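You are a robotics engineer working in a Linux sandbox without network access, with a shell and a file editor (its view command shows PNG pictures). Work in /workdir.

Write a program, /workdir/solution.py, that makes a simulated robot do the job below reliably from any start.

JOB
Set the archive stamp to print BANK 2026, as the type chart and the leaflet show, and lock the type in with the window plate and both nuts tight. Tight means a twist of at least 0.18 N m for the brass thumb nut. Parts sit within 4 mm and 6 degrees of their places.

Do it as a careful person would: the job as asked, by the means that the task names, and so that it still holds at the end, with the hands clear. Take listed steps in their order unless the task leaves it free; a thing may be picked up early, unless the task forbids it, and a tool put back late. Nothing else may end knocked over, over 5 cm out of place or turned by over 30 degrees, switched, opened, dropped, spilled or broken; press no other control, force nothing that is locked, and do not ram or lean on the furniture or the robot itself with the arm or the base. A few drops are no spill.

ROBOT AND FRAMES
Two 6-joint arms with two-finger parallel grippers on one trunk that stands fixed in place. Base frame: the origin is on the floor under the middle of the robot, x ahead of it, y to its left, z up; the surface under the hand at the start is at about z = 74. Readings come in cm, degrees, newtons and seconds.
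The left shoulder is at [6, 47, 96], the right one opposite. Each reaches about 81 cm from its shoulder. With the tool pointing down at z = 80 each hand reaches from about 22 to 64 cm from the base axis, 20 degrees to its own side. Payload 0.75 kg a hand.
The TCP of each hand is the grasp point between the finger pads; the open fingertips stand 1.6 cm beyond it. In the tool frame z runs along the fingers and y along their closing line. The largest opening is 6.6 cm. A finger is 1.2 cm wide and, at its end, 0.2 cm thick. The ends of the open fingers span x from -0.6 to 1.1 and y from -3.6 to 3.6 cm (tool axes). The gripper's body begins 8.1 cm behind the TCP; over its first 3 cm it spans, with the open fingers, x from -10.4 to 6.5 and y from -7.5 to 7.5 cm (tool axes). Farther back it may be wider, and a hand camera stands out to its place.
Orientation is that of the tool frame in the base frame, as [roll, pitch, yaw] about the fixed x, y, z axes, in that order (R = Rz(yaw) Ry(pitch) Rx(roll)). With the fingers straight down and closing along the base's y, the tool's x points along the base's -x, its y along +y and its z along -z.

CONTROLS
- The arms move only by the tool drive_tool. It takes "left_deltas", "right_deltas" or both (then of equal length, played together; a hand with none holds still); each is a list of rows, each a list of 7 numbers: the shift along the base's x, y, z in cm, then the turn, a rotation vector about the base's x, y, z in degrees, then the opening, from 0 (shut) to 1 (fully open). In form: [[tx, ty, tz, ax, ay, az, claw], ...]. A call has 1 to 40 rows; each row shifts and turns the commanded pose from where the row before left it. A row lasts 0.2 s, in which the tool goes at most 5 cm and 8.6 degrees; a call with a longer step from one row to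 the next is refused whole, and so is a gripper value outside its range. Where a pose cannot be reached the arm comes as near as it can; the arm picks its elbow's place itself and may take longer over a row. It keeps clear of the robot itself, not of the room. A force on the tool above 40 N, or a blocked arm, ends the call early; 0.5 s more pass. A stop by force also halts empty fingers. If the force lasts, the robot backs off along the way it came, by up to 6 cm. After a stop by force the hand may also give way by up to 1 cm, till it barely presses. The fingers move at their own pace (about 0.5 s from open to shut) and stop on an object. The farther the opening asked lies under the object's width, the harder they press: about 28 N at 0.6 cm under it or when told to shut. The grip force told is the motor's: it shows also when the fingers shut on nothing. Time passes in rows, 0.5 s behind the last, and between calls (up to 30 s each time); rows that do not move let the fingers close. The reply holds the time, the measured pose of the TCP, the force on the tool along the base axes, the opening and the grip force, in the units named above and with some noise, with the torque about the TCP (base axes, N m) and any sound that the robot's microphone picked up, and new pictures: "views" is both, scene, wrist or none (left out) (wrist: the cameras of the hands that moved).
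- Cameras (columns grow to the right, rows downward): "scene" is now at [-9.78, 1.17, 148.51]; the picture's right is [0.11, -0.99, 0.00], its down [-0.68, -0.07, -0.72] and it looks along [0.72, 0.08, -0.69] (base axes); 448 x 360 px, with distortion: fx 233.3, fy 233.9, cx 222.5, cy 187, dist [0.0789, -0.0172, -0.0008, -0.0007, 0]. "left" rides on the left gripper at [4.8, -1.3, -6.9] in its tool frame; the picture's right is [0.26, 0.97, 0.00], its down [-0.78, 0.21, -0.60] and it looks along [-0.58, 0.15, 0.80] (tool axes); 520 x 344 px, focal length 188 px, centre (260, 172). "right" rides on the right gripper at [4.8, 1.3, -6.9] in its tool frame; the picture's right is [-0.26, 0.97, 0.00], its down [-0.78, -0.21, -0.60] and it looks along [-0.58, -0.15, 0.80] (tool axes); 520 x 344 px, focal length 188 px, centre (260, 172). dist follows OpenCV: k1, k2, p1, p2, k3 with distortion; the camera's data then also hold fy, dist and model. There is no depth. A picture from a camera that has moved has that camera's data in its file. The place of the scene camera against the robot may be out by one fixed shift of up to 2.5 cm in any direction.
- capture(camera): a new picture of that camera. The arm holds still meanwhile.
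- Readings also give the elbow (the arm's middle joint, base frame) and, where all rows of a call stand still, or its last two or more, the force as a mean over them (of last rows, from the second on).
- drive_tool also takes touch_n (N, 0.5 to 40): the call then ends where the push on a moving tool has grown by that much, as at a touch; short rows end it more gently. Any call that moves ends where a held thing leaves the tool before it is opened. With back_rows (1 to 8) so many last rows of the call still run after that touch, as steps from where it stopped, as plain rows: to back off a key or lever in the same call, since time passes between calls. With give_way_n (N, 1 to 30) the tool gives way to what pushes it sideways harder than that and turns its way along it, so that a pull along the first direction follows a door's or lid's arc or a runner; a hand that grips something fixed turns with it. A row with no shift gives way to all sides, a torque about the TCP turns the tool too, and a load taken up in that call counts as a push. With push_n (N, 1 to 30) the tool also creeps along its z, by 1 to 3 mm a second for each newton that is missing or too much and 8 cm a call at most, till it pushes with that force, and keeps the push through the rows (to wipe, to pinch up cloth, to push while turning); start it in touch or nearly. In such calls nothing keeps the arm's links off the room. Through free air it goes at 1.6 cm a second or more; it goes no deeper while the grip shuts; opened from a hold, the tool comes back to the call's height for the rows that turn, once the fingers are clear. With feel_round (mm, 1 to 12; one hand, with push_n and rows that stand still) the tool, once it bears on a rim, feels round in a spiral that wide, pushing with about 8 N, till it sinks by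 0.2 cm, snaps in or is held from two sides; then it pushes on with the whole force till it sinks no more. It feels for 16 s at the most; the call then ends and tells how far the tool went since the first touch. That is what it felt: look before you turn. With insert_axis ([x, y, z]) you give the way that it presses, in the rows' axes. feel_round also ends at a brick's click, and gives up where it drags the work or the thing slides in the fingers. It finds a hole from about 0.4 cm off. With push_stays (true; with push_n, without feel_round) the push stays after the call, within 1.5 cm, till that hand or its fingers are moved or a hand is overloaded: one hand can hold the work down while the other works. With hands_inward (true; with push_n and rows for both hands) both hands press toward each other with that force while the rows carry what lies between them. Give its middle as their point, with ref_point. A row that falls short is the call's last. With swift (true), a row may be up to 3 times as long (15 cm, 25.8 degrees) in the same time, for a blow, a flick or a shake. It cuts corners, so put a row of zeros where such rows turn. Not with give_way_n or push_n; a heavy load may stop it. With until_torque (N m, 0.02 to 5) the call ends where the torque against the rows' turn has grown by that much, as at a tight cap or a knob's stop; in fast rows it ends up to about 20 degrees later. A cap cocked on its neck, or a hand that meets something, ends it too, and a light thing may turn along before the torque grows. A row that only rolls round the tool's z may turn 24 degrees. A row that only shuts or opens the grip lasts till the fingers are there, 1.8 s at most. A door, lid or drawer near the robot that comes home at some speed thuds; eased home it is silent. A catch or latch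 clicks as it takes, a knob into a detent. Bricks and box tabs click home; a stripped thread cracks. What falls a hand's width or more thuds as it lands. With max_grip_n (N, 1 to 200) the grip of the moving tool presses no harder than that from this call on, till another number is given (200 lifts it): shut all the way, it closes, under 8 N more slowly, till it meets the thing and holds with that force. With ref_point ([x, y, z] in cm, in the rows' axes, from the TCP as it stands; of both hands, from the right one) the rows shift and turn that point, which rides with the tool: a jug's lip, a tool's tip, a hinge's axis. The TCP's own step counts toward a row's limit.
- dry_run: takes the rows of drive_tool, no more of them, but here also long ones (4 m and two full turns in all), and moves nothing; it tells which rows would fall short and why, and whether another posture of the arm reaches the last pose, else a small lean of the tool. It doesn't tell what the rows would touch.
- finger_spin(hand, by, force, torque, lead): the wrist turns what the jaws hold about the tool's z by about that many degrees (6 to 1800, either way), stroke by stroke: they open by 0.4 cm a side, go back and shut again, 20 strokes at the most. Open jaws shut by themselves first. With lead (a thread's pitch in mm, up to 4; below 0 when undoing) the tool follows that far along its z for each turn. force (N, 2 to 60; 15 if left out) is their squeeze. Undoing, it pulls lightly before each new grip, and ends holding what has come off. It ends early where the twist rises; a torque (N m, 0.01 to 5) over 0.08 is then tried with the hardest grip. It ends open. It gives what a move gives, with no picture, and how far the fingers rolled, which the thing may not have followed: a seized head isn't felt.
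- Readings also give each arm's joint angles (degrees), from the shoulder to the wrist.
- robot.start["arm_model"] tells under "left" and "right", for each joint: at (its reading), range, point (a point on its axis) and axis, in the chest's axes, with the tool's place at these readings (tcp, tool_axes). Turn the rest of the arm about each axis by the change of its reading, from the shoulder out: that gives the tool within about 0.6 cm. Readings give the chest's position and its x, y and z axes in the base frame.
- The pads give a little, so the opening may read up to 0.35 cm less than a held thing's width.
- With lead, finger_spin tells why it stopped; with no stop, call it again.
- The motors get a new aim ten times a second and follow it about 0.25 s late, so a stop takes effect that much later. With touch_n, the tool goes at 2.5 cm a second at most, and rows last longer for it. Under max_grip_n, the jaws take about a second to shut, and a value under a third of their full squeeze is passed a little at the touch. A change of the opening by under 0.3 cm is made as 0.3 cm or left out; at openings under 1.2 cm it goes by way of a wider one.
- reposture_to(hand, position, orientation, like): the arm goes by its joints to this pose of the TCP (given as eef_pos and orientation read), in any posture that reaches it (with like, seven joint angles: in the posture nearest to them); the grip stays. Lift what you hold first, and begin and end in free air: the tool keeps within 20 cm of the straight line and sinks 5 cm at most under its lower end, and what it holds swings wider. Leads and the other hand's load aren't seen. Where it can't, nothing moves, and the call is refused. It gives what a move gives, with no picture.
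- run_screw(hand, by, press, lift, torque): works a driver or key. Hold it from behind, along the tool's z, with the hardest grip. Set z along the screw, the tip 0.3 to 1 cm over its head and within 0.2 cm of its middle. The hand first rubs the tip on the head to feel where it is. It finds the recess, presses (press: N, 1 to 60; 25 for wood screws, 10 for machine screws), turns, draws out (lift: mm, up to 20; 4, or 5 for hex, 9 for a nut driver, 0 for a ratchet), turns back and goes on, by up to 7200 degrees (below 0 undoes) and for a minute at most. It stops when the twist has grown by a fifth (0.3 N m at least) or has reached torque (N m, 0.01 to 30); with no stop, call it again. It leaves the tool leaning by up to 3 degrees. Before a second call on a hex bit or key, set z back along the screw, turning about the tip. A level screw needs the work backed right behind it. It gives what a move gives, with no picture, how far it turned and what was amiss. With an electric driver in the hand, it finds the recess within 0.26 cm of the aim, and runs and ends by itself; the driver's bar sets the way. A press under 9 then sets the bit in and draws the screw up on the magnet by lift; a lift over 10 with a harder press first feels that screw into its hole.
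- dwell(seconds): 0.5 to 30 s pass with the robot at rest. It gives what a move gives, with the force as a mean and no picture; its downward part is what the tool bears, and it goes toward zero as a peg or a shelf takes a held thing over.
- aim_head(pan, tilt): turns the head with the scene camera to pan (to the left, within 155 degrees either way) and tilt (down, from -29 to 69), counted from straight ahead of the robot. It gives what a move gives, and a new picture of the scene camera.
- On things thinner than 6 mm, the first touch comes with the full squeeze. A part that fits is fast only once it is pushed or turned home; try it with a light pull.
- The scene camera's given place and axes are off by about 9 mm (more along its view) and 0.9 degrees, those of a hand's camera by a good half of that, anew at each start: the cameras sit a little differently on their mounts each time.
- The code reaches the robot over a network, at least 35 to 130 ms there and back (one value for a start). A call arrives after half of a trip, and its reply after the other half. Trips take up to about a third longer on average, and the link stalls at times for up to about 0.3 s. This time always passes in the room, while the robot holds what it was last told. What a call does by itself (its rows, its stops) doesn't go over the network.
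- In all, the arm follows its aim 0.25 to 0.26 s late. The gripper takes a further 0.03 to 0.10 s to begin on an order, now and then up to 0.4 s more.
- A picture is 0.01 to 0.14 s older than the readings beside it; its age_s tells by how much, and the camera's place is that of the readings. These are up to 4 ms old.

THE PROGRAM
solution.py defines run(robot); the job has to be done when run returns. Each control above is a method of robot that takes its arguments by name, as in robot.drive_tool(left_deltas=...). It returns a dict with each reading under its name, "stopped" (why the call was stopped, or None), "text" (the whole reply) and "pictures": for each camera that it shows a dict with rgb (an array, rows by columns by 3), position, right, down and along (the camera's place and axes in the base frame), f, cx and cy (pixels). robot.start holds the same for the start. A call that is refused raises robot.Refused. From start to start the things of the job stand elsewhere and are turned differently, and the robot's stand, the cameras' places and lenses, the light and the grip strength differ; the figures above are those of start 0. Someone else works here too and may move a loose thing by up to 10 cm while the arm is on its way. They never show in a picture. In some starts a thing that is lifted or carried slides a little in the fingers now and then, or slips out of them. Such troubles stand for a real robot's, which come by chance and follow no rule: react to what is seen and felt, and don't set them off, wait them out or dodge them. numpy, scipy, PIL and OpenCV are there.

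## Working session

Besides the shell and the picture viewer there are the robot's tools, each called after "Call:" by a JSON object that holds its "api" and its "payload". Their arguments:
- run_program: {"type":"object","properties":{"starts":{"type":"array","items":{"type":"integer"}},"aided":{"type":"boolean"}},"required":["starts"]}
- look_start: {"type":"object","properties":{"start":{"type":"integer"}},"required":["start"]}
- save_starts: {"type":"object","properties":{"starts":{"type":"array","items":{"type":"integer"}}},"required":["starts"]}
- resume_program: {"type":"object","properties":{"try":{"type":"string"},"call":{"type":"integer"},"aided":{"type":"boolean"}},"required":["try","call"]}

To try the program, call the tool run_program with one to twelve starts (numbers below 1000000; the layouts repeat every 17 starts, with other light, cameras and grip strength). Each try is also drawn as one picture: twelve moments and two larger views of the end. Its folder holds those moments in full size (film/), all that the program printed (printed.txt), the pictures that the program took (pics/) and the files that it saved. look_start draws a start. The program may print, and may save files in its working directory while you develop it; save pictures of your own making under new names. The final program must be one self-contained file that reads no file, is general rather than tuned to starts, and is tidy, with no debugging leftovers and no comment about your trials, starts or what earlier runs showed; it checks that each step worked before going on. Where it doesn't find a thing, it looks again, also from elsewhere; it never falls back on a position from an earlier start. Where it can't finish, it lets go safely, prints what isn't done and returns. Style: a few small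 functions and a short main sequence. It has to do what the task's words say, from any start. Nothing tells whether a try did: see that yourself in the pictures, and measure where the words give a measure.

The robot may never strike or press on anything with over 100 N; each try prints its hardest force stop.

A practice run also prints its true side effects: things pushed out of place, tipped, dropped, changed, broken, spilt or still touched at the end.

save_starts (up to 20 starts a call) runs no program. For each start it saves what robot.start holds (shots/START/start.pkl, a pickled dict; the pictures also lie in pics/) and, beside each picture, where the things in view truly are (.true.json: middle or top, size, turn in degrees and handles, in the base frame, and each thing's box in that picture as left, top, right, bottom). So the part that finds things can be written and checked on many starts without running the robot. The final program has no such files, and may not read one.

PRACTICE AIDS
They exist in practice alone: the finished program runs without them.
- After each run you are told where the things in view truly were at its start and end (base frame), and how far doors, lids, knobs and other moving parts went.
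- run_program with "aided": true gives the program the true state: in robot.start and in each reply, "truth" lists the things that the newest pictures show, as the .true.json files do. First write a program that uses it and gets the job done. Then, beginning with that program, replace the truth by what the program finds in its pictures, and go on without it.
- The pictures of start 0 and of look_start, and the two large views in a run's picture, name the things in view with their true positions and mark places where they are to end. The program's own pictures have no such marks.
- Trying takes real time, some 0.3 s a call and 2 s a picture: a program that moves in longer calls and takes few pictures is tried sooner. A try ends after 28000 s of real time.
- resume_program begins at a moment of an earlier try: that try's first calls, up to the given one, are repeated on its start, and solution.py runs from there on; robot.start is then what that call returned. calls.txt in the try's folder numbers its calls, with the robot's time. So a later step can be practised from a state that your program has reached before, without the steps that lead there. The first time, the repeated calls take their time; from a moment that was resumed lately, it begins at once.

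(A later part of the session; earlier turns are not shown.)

```bash
cd /workdir; ls runs/003_start0 runs/003_start0/pics runs/003_start0/film; cat runs/003_start0/calls.txt; cat > tmp/up.py <<'EOF'
import sys,cv2,numpy as np
# usage: up.py out scale rot files...
out=sys.argv[1]; s=float(sys.argv[2]); rot=int(sys.argv[3]); fs=sys.argv[4:]
ims=[]
for f in fs:
    im=cv2.imread(f)
    if rot: im=im[::-1,::-1]
    im=cv2.resize(im,None,fx=s,fy=s,interpolation=cv2.INTER_CUBIC)
    cv2.putText(im,f.split('/')[-1],(5,15),0,0.5,(0,255,255),1)
    ims.append(im)
h=max(i.shape[0] for i in ims); w=max(i.shape[1] for i in ims)
nc=max(1,min(len(ims),int(1600//w)))
nr=-(-len(ims)//nc)
M=np.zeros((nr*h,nc*w,3),np.uint8)
for k,i in enumerate(ims): M[k//nc*h:k//nc*h+i.shape[0],k%nc*w:k%nc*w+i.shape[1]]=i
cv2.imwrite(out,M)
EOF
python3 tmp/up.py tmp/a.png 3 1 runs/003_start0/pics/002_left.png; python3 tmp/up.py tmp/b.png 3 1 runs/003_start0/pics/003_left.png
```

```text
runs/003_start0:
calls.txt
film
film.png
log.pkl
pics
printed.txt
solution.py

runs/003_start0/film:
00_0s.png
01_6s.png
02_6s.png
03_14s.png
04_21s.png
05_21s.png
06_29s.png
07_29s.png
08_35s.png
09_42s.png
10_42s.png
11_42s.png

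runs/003_start0/pics:
000_left.json
000_left.png
000_right.json
000_right.png
000_scene.json
000_scene.png
001_left.json
001_left.png
002_left.json
002_left.png
003_left.json
003_left.png
005_left.json
005_left.png
006_left.json
006_left.png
007_left.json
007_left.png
009_left.json
009_left.png
010_left.json
010_left.png
012_left.json
012_left.png
013_left.json
013_left.png
015_right.json
015_right.png
016_right.json
016_right.png
017_right.json
017_right.png
019_right.json
019_right.png
020_right.json
020_right.png
021_right.json
021_right.png
1 2.4 s drive_tool
2 4.0 s drive_tool
3 5.6 s drive_tool
4 7.8 s drive_tool
5 10.2 s drive_tool
6 14.3 s drive_tool
7 16.3 s drive_tool
8 20.6 s drive_tool
9 24.8 s drive_tool
10 28.8 s drive_tool
11 30.4 s drive_tool
12 31.3 s drive_tool
13 35.4 s drive_tool
14 36.5 s drive_tool
15 39.5 s drive_tool
16 41.7 s drive_tool
```

View /workdir/runs/003_start0/film.png

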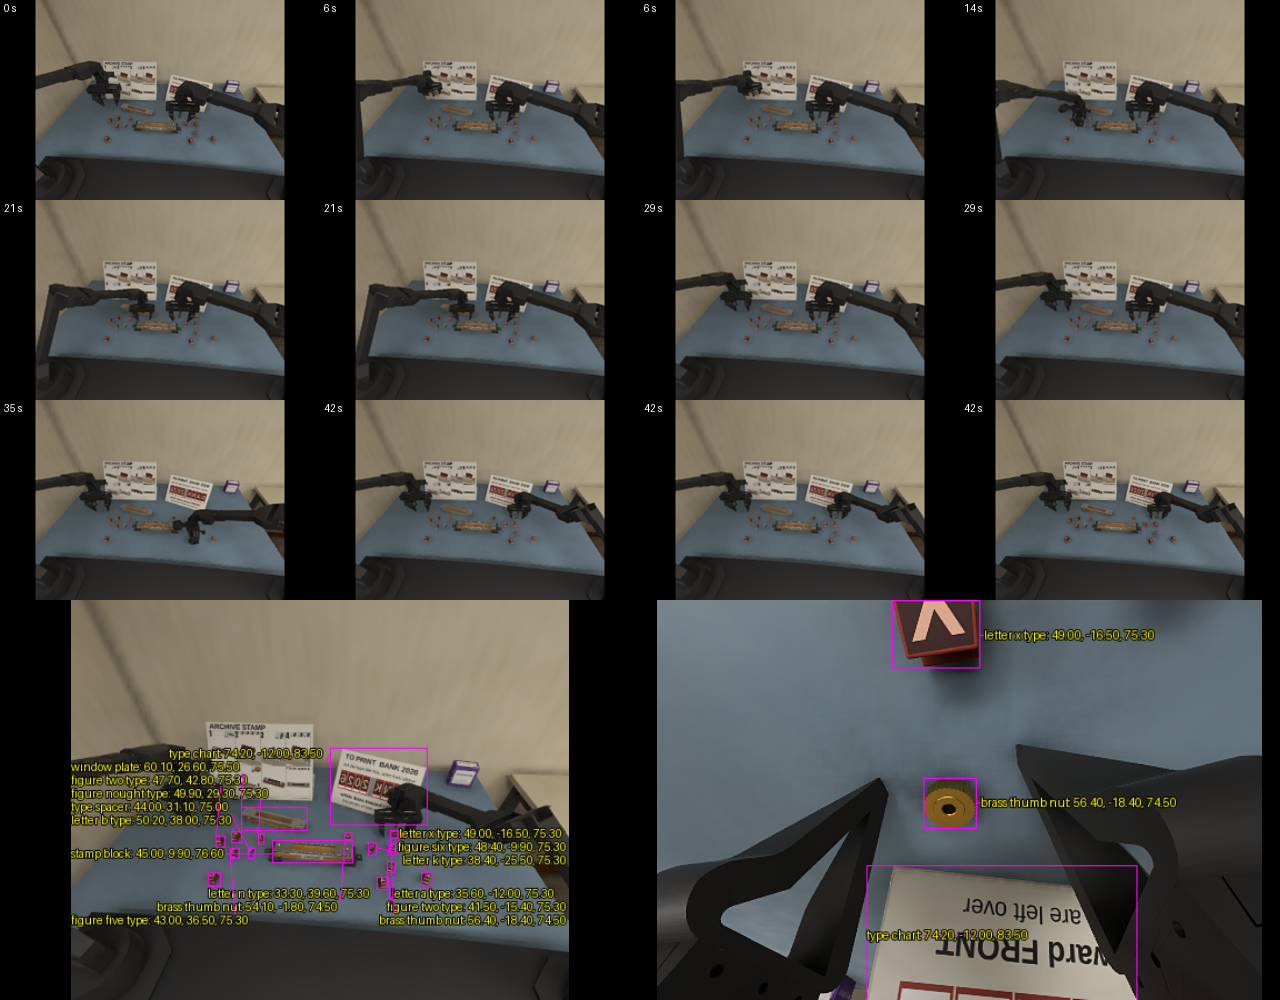

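View /workdir/tmp/a.png

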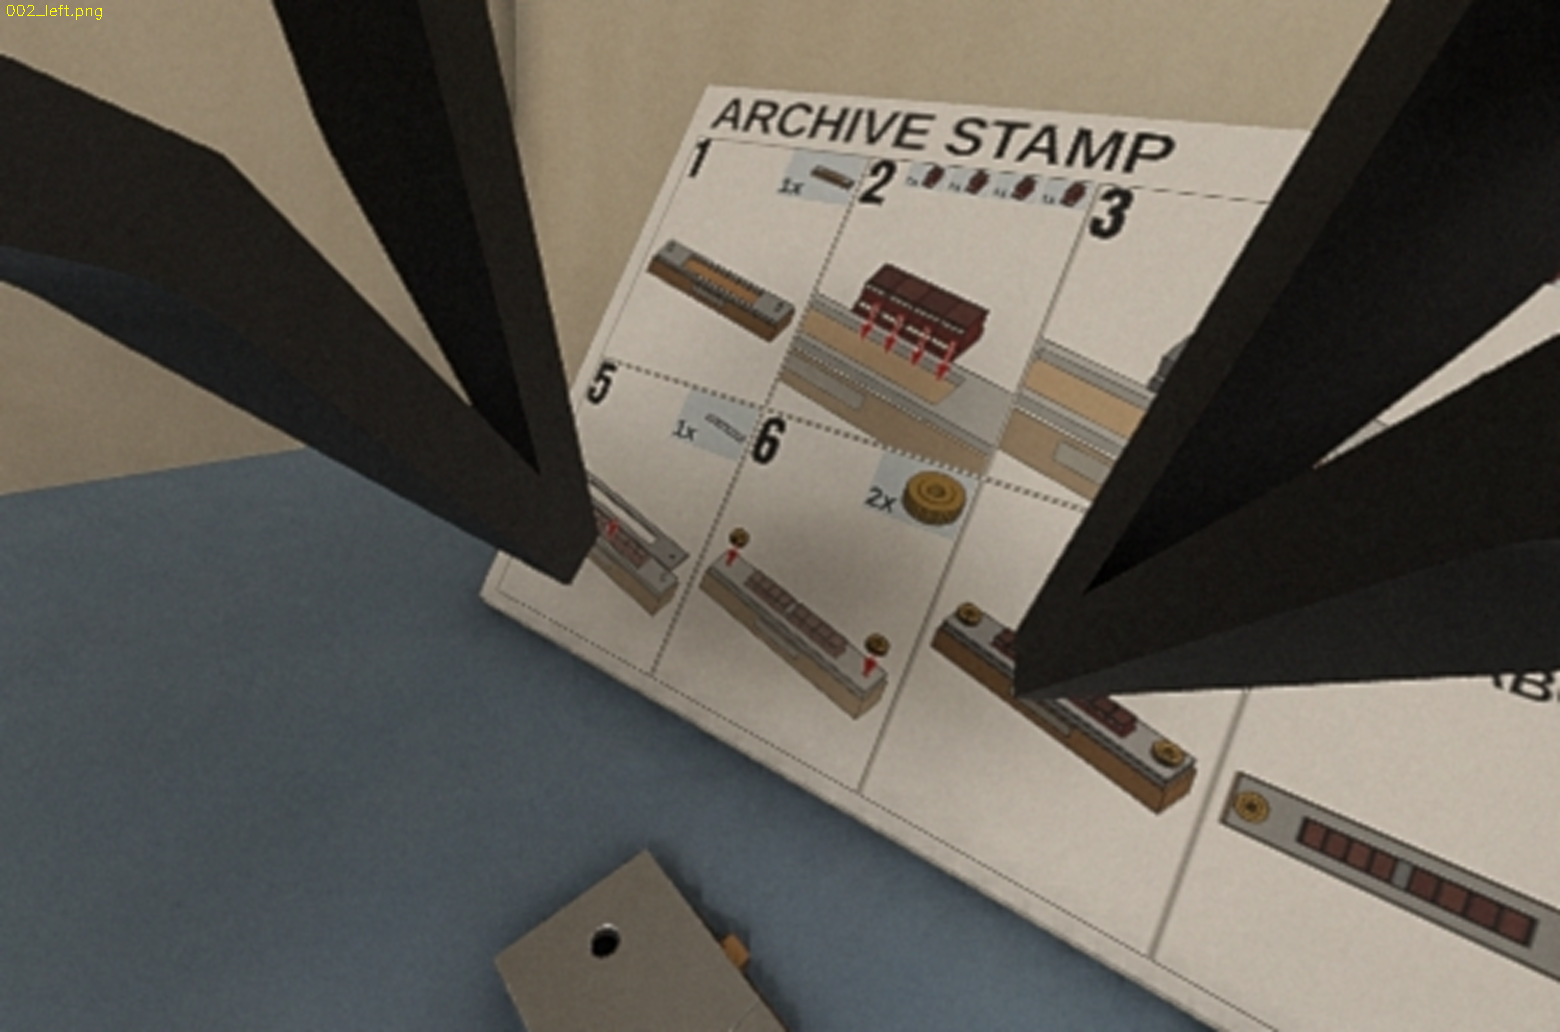

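```bash
cd /workdir; P=runs/003_start0/pics; python3 tmp/up.py tmp/a.png 1.5 1 $P/001_left.png $P/005_left.png $P/006_left.png $P/007_left.png $P/009_left.png $P/010_left.png;  python3 tmp/up.py tmp/b.png 1.5 1 $P/012_left.png $P/015_right.png $P/017_right.png $P/019_right.png $P/020_right.png $P/021_right.png
```

```text
(no output)
```

View /workdir/tmp/a.png

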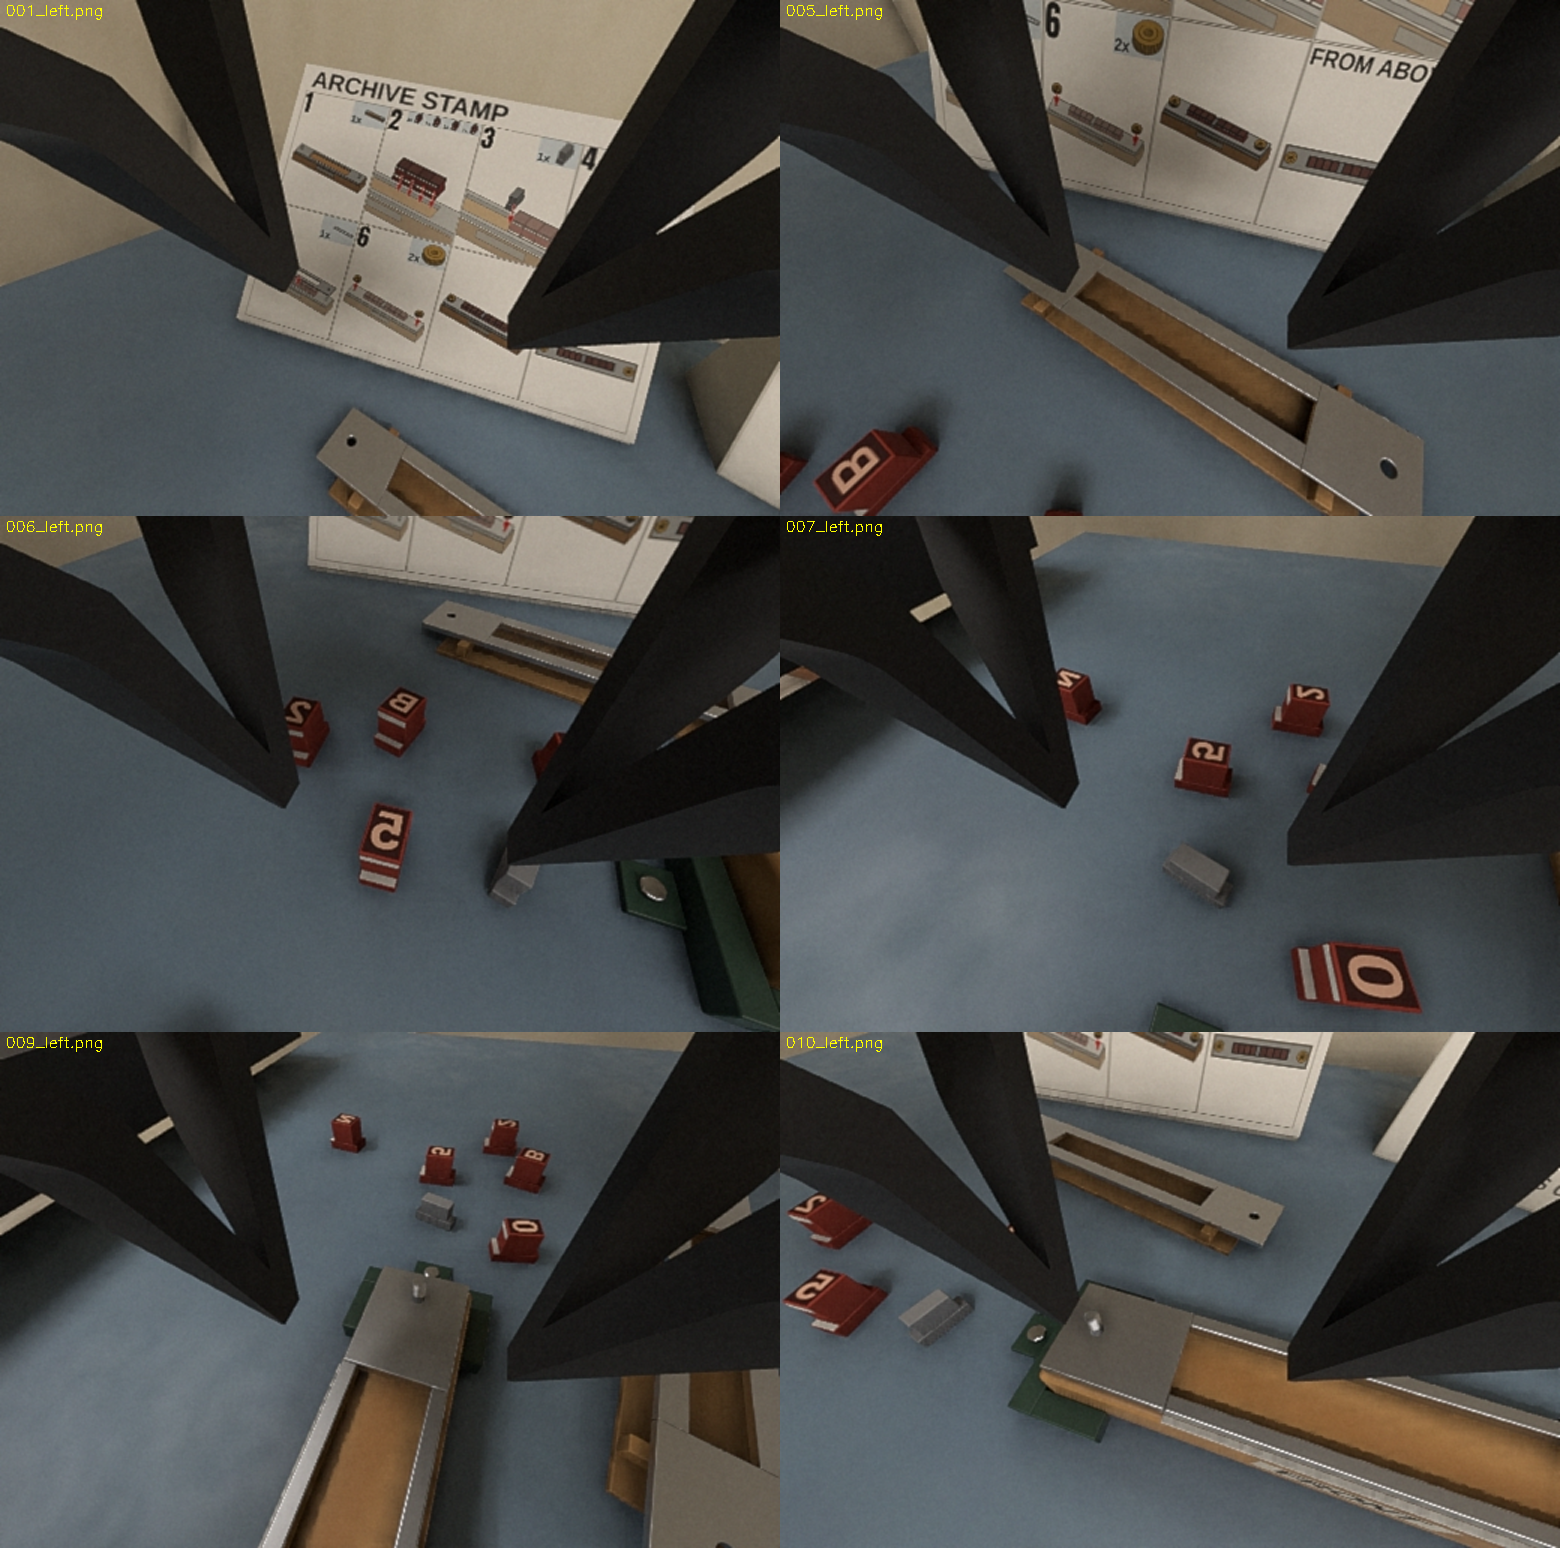

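View /workdir/tmp/b.png

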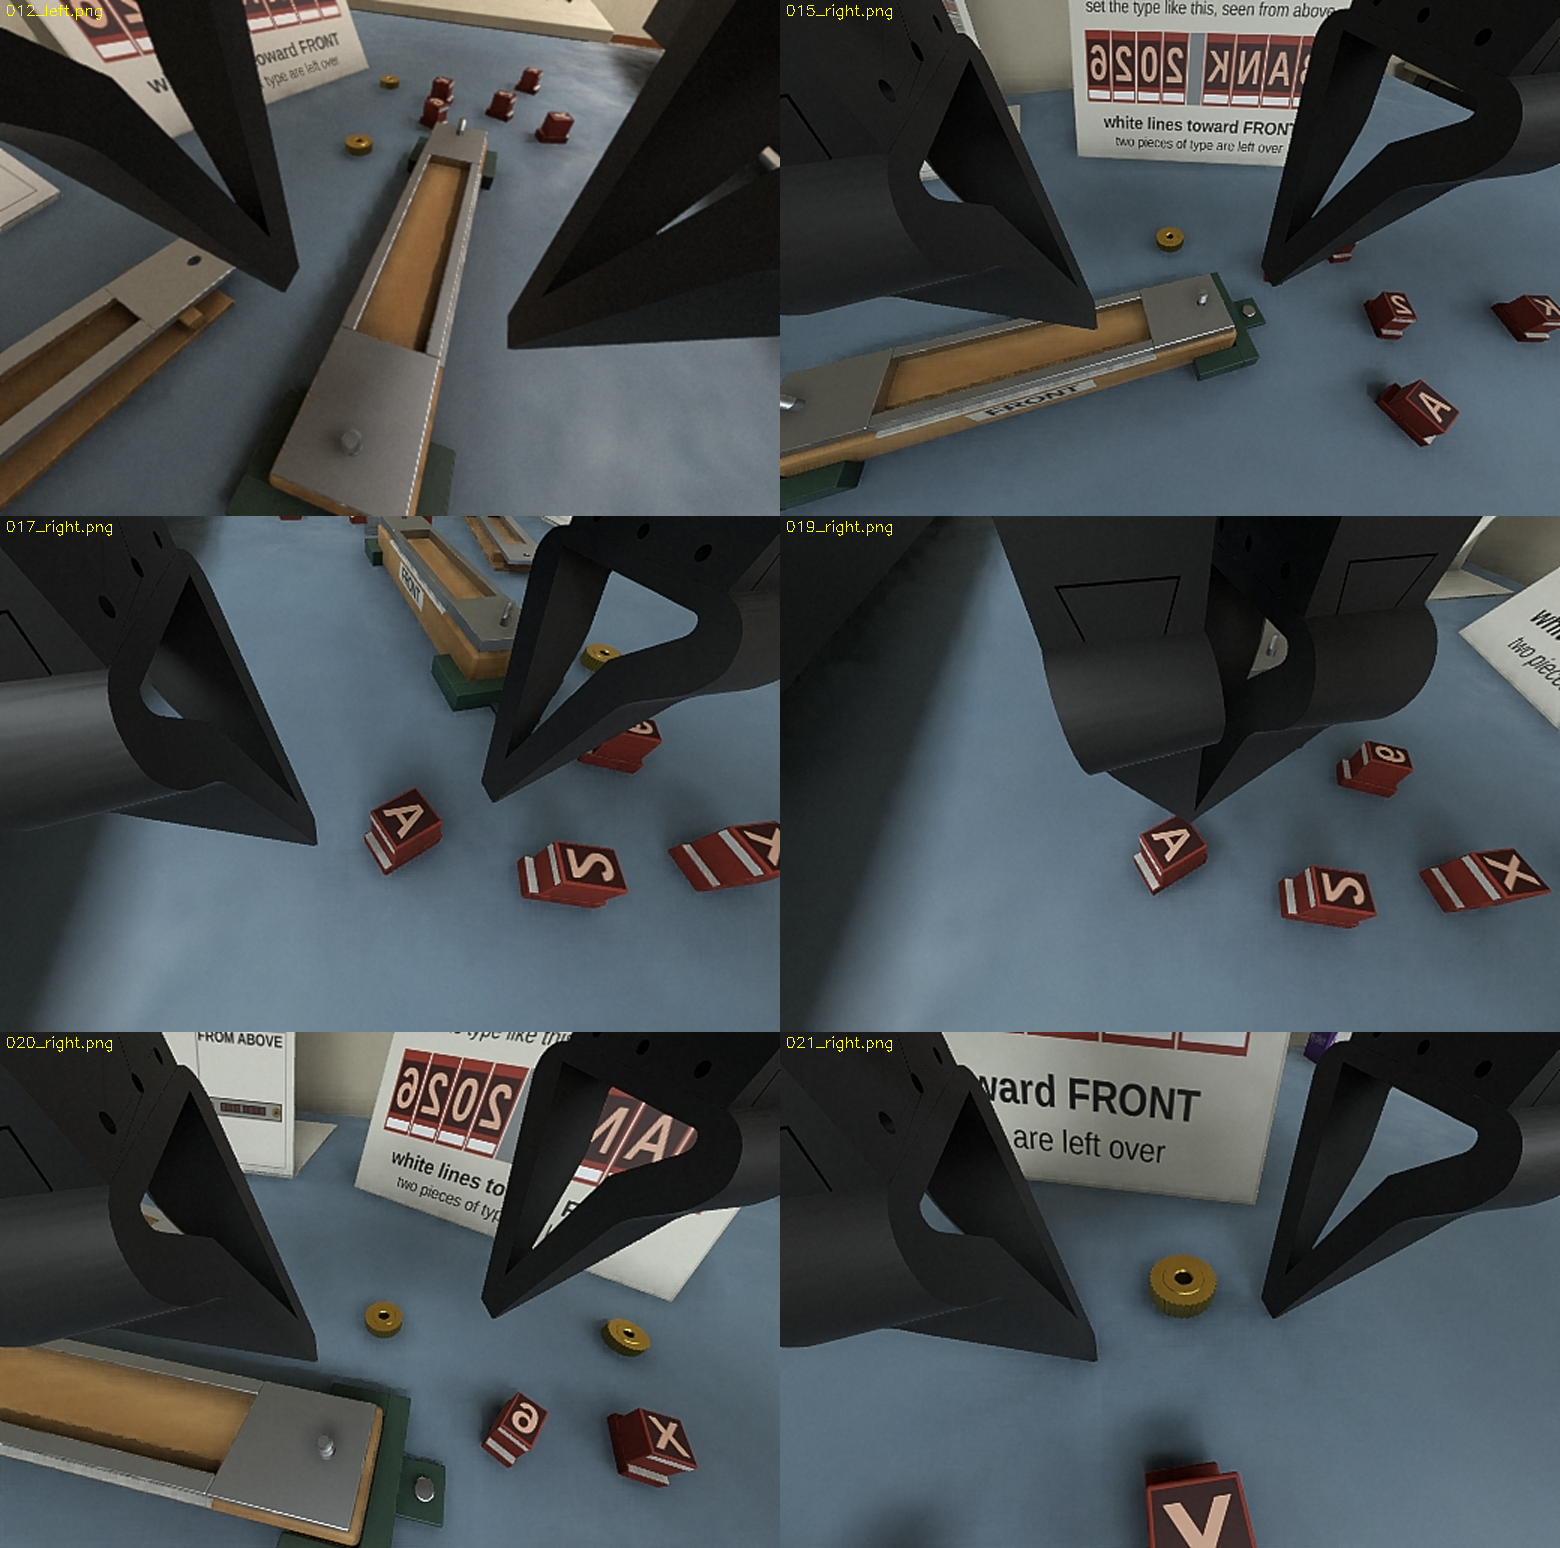

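```bash
cd /workdir; cat > solution.py <<'EOF'
import numpy as np, pickle
from scipy.spatial.transform import Rotation as Rot
np.set_printoptions(precision=2,suppress=True,linewidth=200)
def pose(r,h):
    return np.array(r[h+'_eef_pos']), Rot.from_euler('xyz', r[h+'_orientation'], degrees=True).as_matrix()
DOWN=np.diag([-1.,1,-1])
def rz(a): return Rot.from_euler('z',a,degrees=True).as_matrix()
def ry(a): return Rot.from_euler('y',a,degrees=True).as_matrix()
def rx(a): return Rot.from_euler('x',a,degrees=True).as_matrix()
def run(robot):
    log=[]
    cmd={h:pose(robot.start,h) for h in ('left','right')}
    def go(h,p,R,claw=1,views=None,still=2,n=None):
        p0,R0=cmd[h]
        d=np.array(p)-p0; w=Rot.from_matrix(R@R0.T).as_rotvec(degrees=True)
        n=n or int(max(1,np.ceil(np.linalg.norm(d)/3),np.ceil(np.linalg.norm(w)/6)))
        rows=[list(d/n)+list(w/n)+[claw]]*n+[[0]*6+[claw]]*still
        kw={'views':views} if views else {}
        r=robot.drive_tool(**{h+'_deltas':rows},**kw)
        cmd[h]=(np.array(p,float),R)
        pm,Rm=pose(r,h)
        print(h,np.array(p),'err',pm-p,Rot.from_matrix(Rm@R.T).as_rotvec(degrees=True),'F',r[h+'_ft_force'],r[h+'_joint angles'],r['stopped'],r['time'])
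        r['cmd']=cmd[h]
        log.append(r)
        return r
    R=rz(90)@DOWN
    p=np.array([45,14,83.])
    r=go('left',p,R)
    print(r['text'])
    for i in range(3): go('left',p,R)
    for ax in range(3):
        print('axis',ax)
        for s in [1]*6+[-1]*12+[1]*6:
            p=p+np.eye(3)[ax]*0.1*s
            go('left',p,R,still=1)
    print('rot')
    for ax in range(3):
        for s in [1]*3+[-1]*6+[1]*3:
            R=Rot.from_rotvec(np.eye(3)[ax]*s,degrees=True).as_matrix()@R
            go('left',p,R,still=1)
    r=robot.dry_run(left_deltas=[[0,-5,0,0,0,0,1]]*4)
    print(r)
    pickle.dump(log,open('log.pkl','wb'))
EOF
```

```text
(no output)
```

Call:
{"api": "run_program", "payload": {"starts": [0]}}

```text
start 0: the program ran to its end; ended at 115 s after 113 calls; force stops 0; side effects: none; picture: runs/004_start0/film.png
truly, at the start (base frame, cm): letter b type middle [50.2, 38.0, 75.3], turned -105.0 degrees; letter a type middle [35.6, -12.0, 75.3], turned -72.0 degrees; letter n type middle [33.3, 39.6, 75.3], turned -97.0 degrees; letter k type middle [38.4, -25.5, 75.3], turned -108.0 degrees; type spacer middle [44.0, 31.1, 75.0], turned -105.0 degrees; figure two type middle [41.5, -15.4, 75.3], turned -112.0 degrees; figure nought type middle [49.9, 29.3, 75.3], turned -77.0 degrees; figure two type middle [47.7, 42.8, 75.3], turned -87.0 degrees; figure six type middle [48.4, -9.9, 75.3], turned -120.0 degrees; window plate middle [60.1, 26.6, 75.5], turned -104.0 degrees; brass thumb nut middle [54.1, -1.8, 74.5], turned 66.0 degrees; brass thumb nut middle [56.4, -18.4, 74.5], turned 114.0 degrees; figure five type middle [43.0, 36.5, 75.3], turned -86.0 degrees; stamp block middle [45.0, 10.0, 76.6],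 turned -90.0 degrees; letter x type middle [49.0, -16.5, 75.3], turned -97.0 degrees; plate rest middle [60.1, 26.6, 74.6], turned -104.0 degrees
truly, at the end (base frame, cm): letter b type middle [50.2, 38.0, 75.3], turned -105.0 degrees; letter a type middle [35.6, -12.0, 75.3], turned -72.0 degrees; letter n type middle [33.3, 39.6, 75.3], turned -97.0 degrees; letter k type middle [38.4, -25.5, 75.3], turned -108.0 degrees; type spacer middle [44.0, 31.1, 75.0], turned -105.0 degrees; figure two type middle [41.5, -15.4, 75.3], turned -112.0 degrees; figure nought type middle [49.9, 29.3, 75.3], turned -77.0 degrees; figure two type middle [47.7, 42.8, 75.3], turned -87.0 degrees; figure six type middle [48.4, -9.9, 75.3], turned -120.0 degrees; window plate middle [60.1, 26.6, 75.5], turned -104.0 degrees; brass thumb nut middle [54.1, -1.8, 74.5], turned 66.0 degrees; brass thumb nut middle [56.4, -18.4, 74.5], turned 114.0 degrees; stamp block middle [45.0, 10.0, 76.6], turned -90.0 degrees; plate rest middle [60.1, 26.6, 74.6], turned -104.0 degrees; figure five type middle [43.0, 36.5, 75.3], turned -86.0 degrees; letter x type middle [49.0, -16.5, 75.3], turned -97.0 degrees
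5.0, -13.8, -4.3] [41.2, 40.9, 0.0, 76.2, -3.2, 63.8, 132.6] None 99.7
left [45. 14. 83.] err [-0.58  0.49 -1.77] [ 2.8   1.7  -0.06] F [-0.7, -0.5, -5.5] [41.2, 40.9, 0.0, 76.0, -2.6, 64.7, 132.2] None 100.7
left [45. 14. 83.] err [-0.54  0.49 -1.45] [ 2.7   1.3  -0.07] F [-6.7, 5.9, -4.4] [40.9, 40.9, 0.0, 75.4, -2.0, 65.7, 131.6] None 101.7
left [45. 14. 83.] err [-0.39  0.42 -0.9 ] [ 2.3   1.1  -0.18] F [-6.6, 4.9, -1.9] [40.6, 40.9, 0.0, 74.2, -1.1, 67.2, 130.9] None 102.7
left [45. 14. 83.] err [-0.37  0.4  -0.88] [ 2.29  1.03 -0.38] F [-4.4, 4.6, -1.3] [40.6, 40.9, 0.0, 74.2, -1.1, 67.2, 131.6] None 103.7
left [45. 14. 83.] err [-0.35  0.4  -0.86] [ 2.27  0.98 -0.08] F [-0.2, 0.3, -0.3] [40.6, 40.9, 0.0, 74.1, -1.1, 67.2, 132.9] None 104.7
left [45. 14. 83.] err [-0.36  0.38 -0.84] [ 2.25  1.01 -0.28] F [-0.7, 0.5, -1.7] [40.6, 40.9, 0.0, 74.1, -1.1, 67.2, 133.7] None 105.7
left [45. 14. 83.] err [-0.4   0.34 -0.82] [2.16 1.08 0.22] F [-9.2, 8.1, -2.1] [40.6, 40.9, 0.0, 74.1, -0.9, 67.3, 133.1] None 106.7
left [45. 14. 83.] err [-0.33  0.29 -0.83] [1.98 0.94 0.32] F [3.1, -3.5, -0.6] [40.6, 40.9, 0.0, 74.1, -0.9, 67.0, 132.3] None 107.7
left [45. 14. 83.] err [-0.27  0.22 -0.76] [1.9  0.8  0.31] F [6.4, -6.0, -0.5] [40.6, 40.9, 0.0, 73.9, -1.0, 67.0, 131.2] None 108.7
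left [45. 14. 83.] err [-0.31  0.26 -0.75] [2.02 0.86 0.02] F [-4.2, 2.2, -1.8] [40.6, 40.9, 0.0, 73.9, -1.0, 67.2, 130.0] None 109.7
left [45. 14. 83.] err [-0.33  0.29 -0.74] [2.13 1.03 0.32] F [-7.8, 7.5, -1.5] [40.6, 40.9, 0.0, 73.9, -1.0, 67.4, 129.2] None 110.6
left [45. 14. 83.] err [-0.28  0.25 -0.74] [1.95 0.9  0.22] F [-3.7, 2.7, -2.4] [40.6, 40.9, 0.0, 73.9, -1.0, 67.2, 128.1] None 111.6
left [45. 14. 83.] err [-0.28  0.25 -0.72] [ 1.94  0.93 -0.18] F [-3.0, 1.4, -0.5] [40.6, 40.9, 0.0, 73.9, -1.0, 67.2, 128.8] None 112.7
left [45. 14. 83.] err [-0.31  0.25 -0.62] [ 2.12  1.06 -0.38] F [-11.6, 9.3, -1.5] [40.6, 40.9, 0.0, 73.7, -1.0, 67.6, 129.5] None 113.7
left [45. 14. 83.] err [-0.17  0.16 -0.64] [1.8  0.6  0.01] F [-0.4, -0.1, -0.9] [40.6, 40.9, 0.0, 73.7, -1.0, 67.0, 131.0] None 114.7
{'stopped': None, 'text': 'left hand would fall short: row 3, 4 (row 3: joint 2 at its end (1 is at the shoulder); short by 2.4 cm and 0.0 degrees; no clear posture reaches the last pose from here)', 'left hand would fall short': 'row 3, 4 (row 3: joint 2 at its end (1 is at the shoulder); short by 2.4 cm and 0.0 degrees; no clear posture reaches the last pose from here)', 'pictures': {}}
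```

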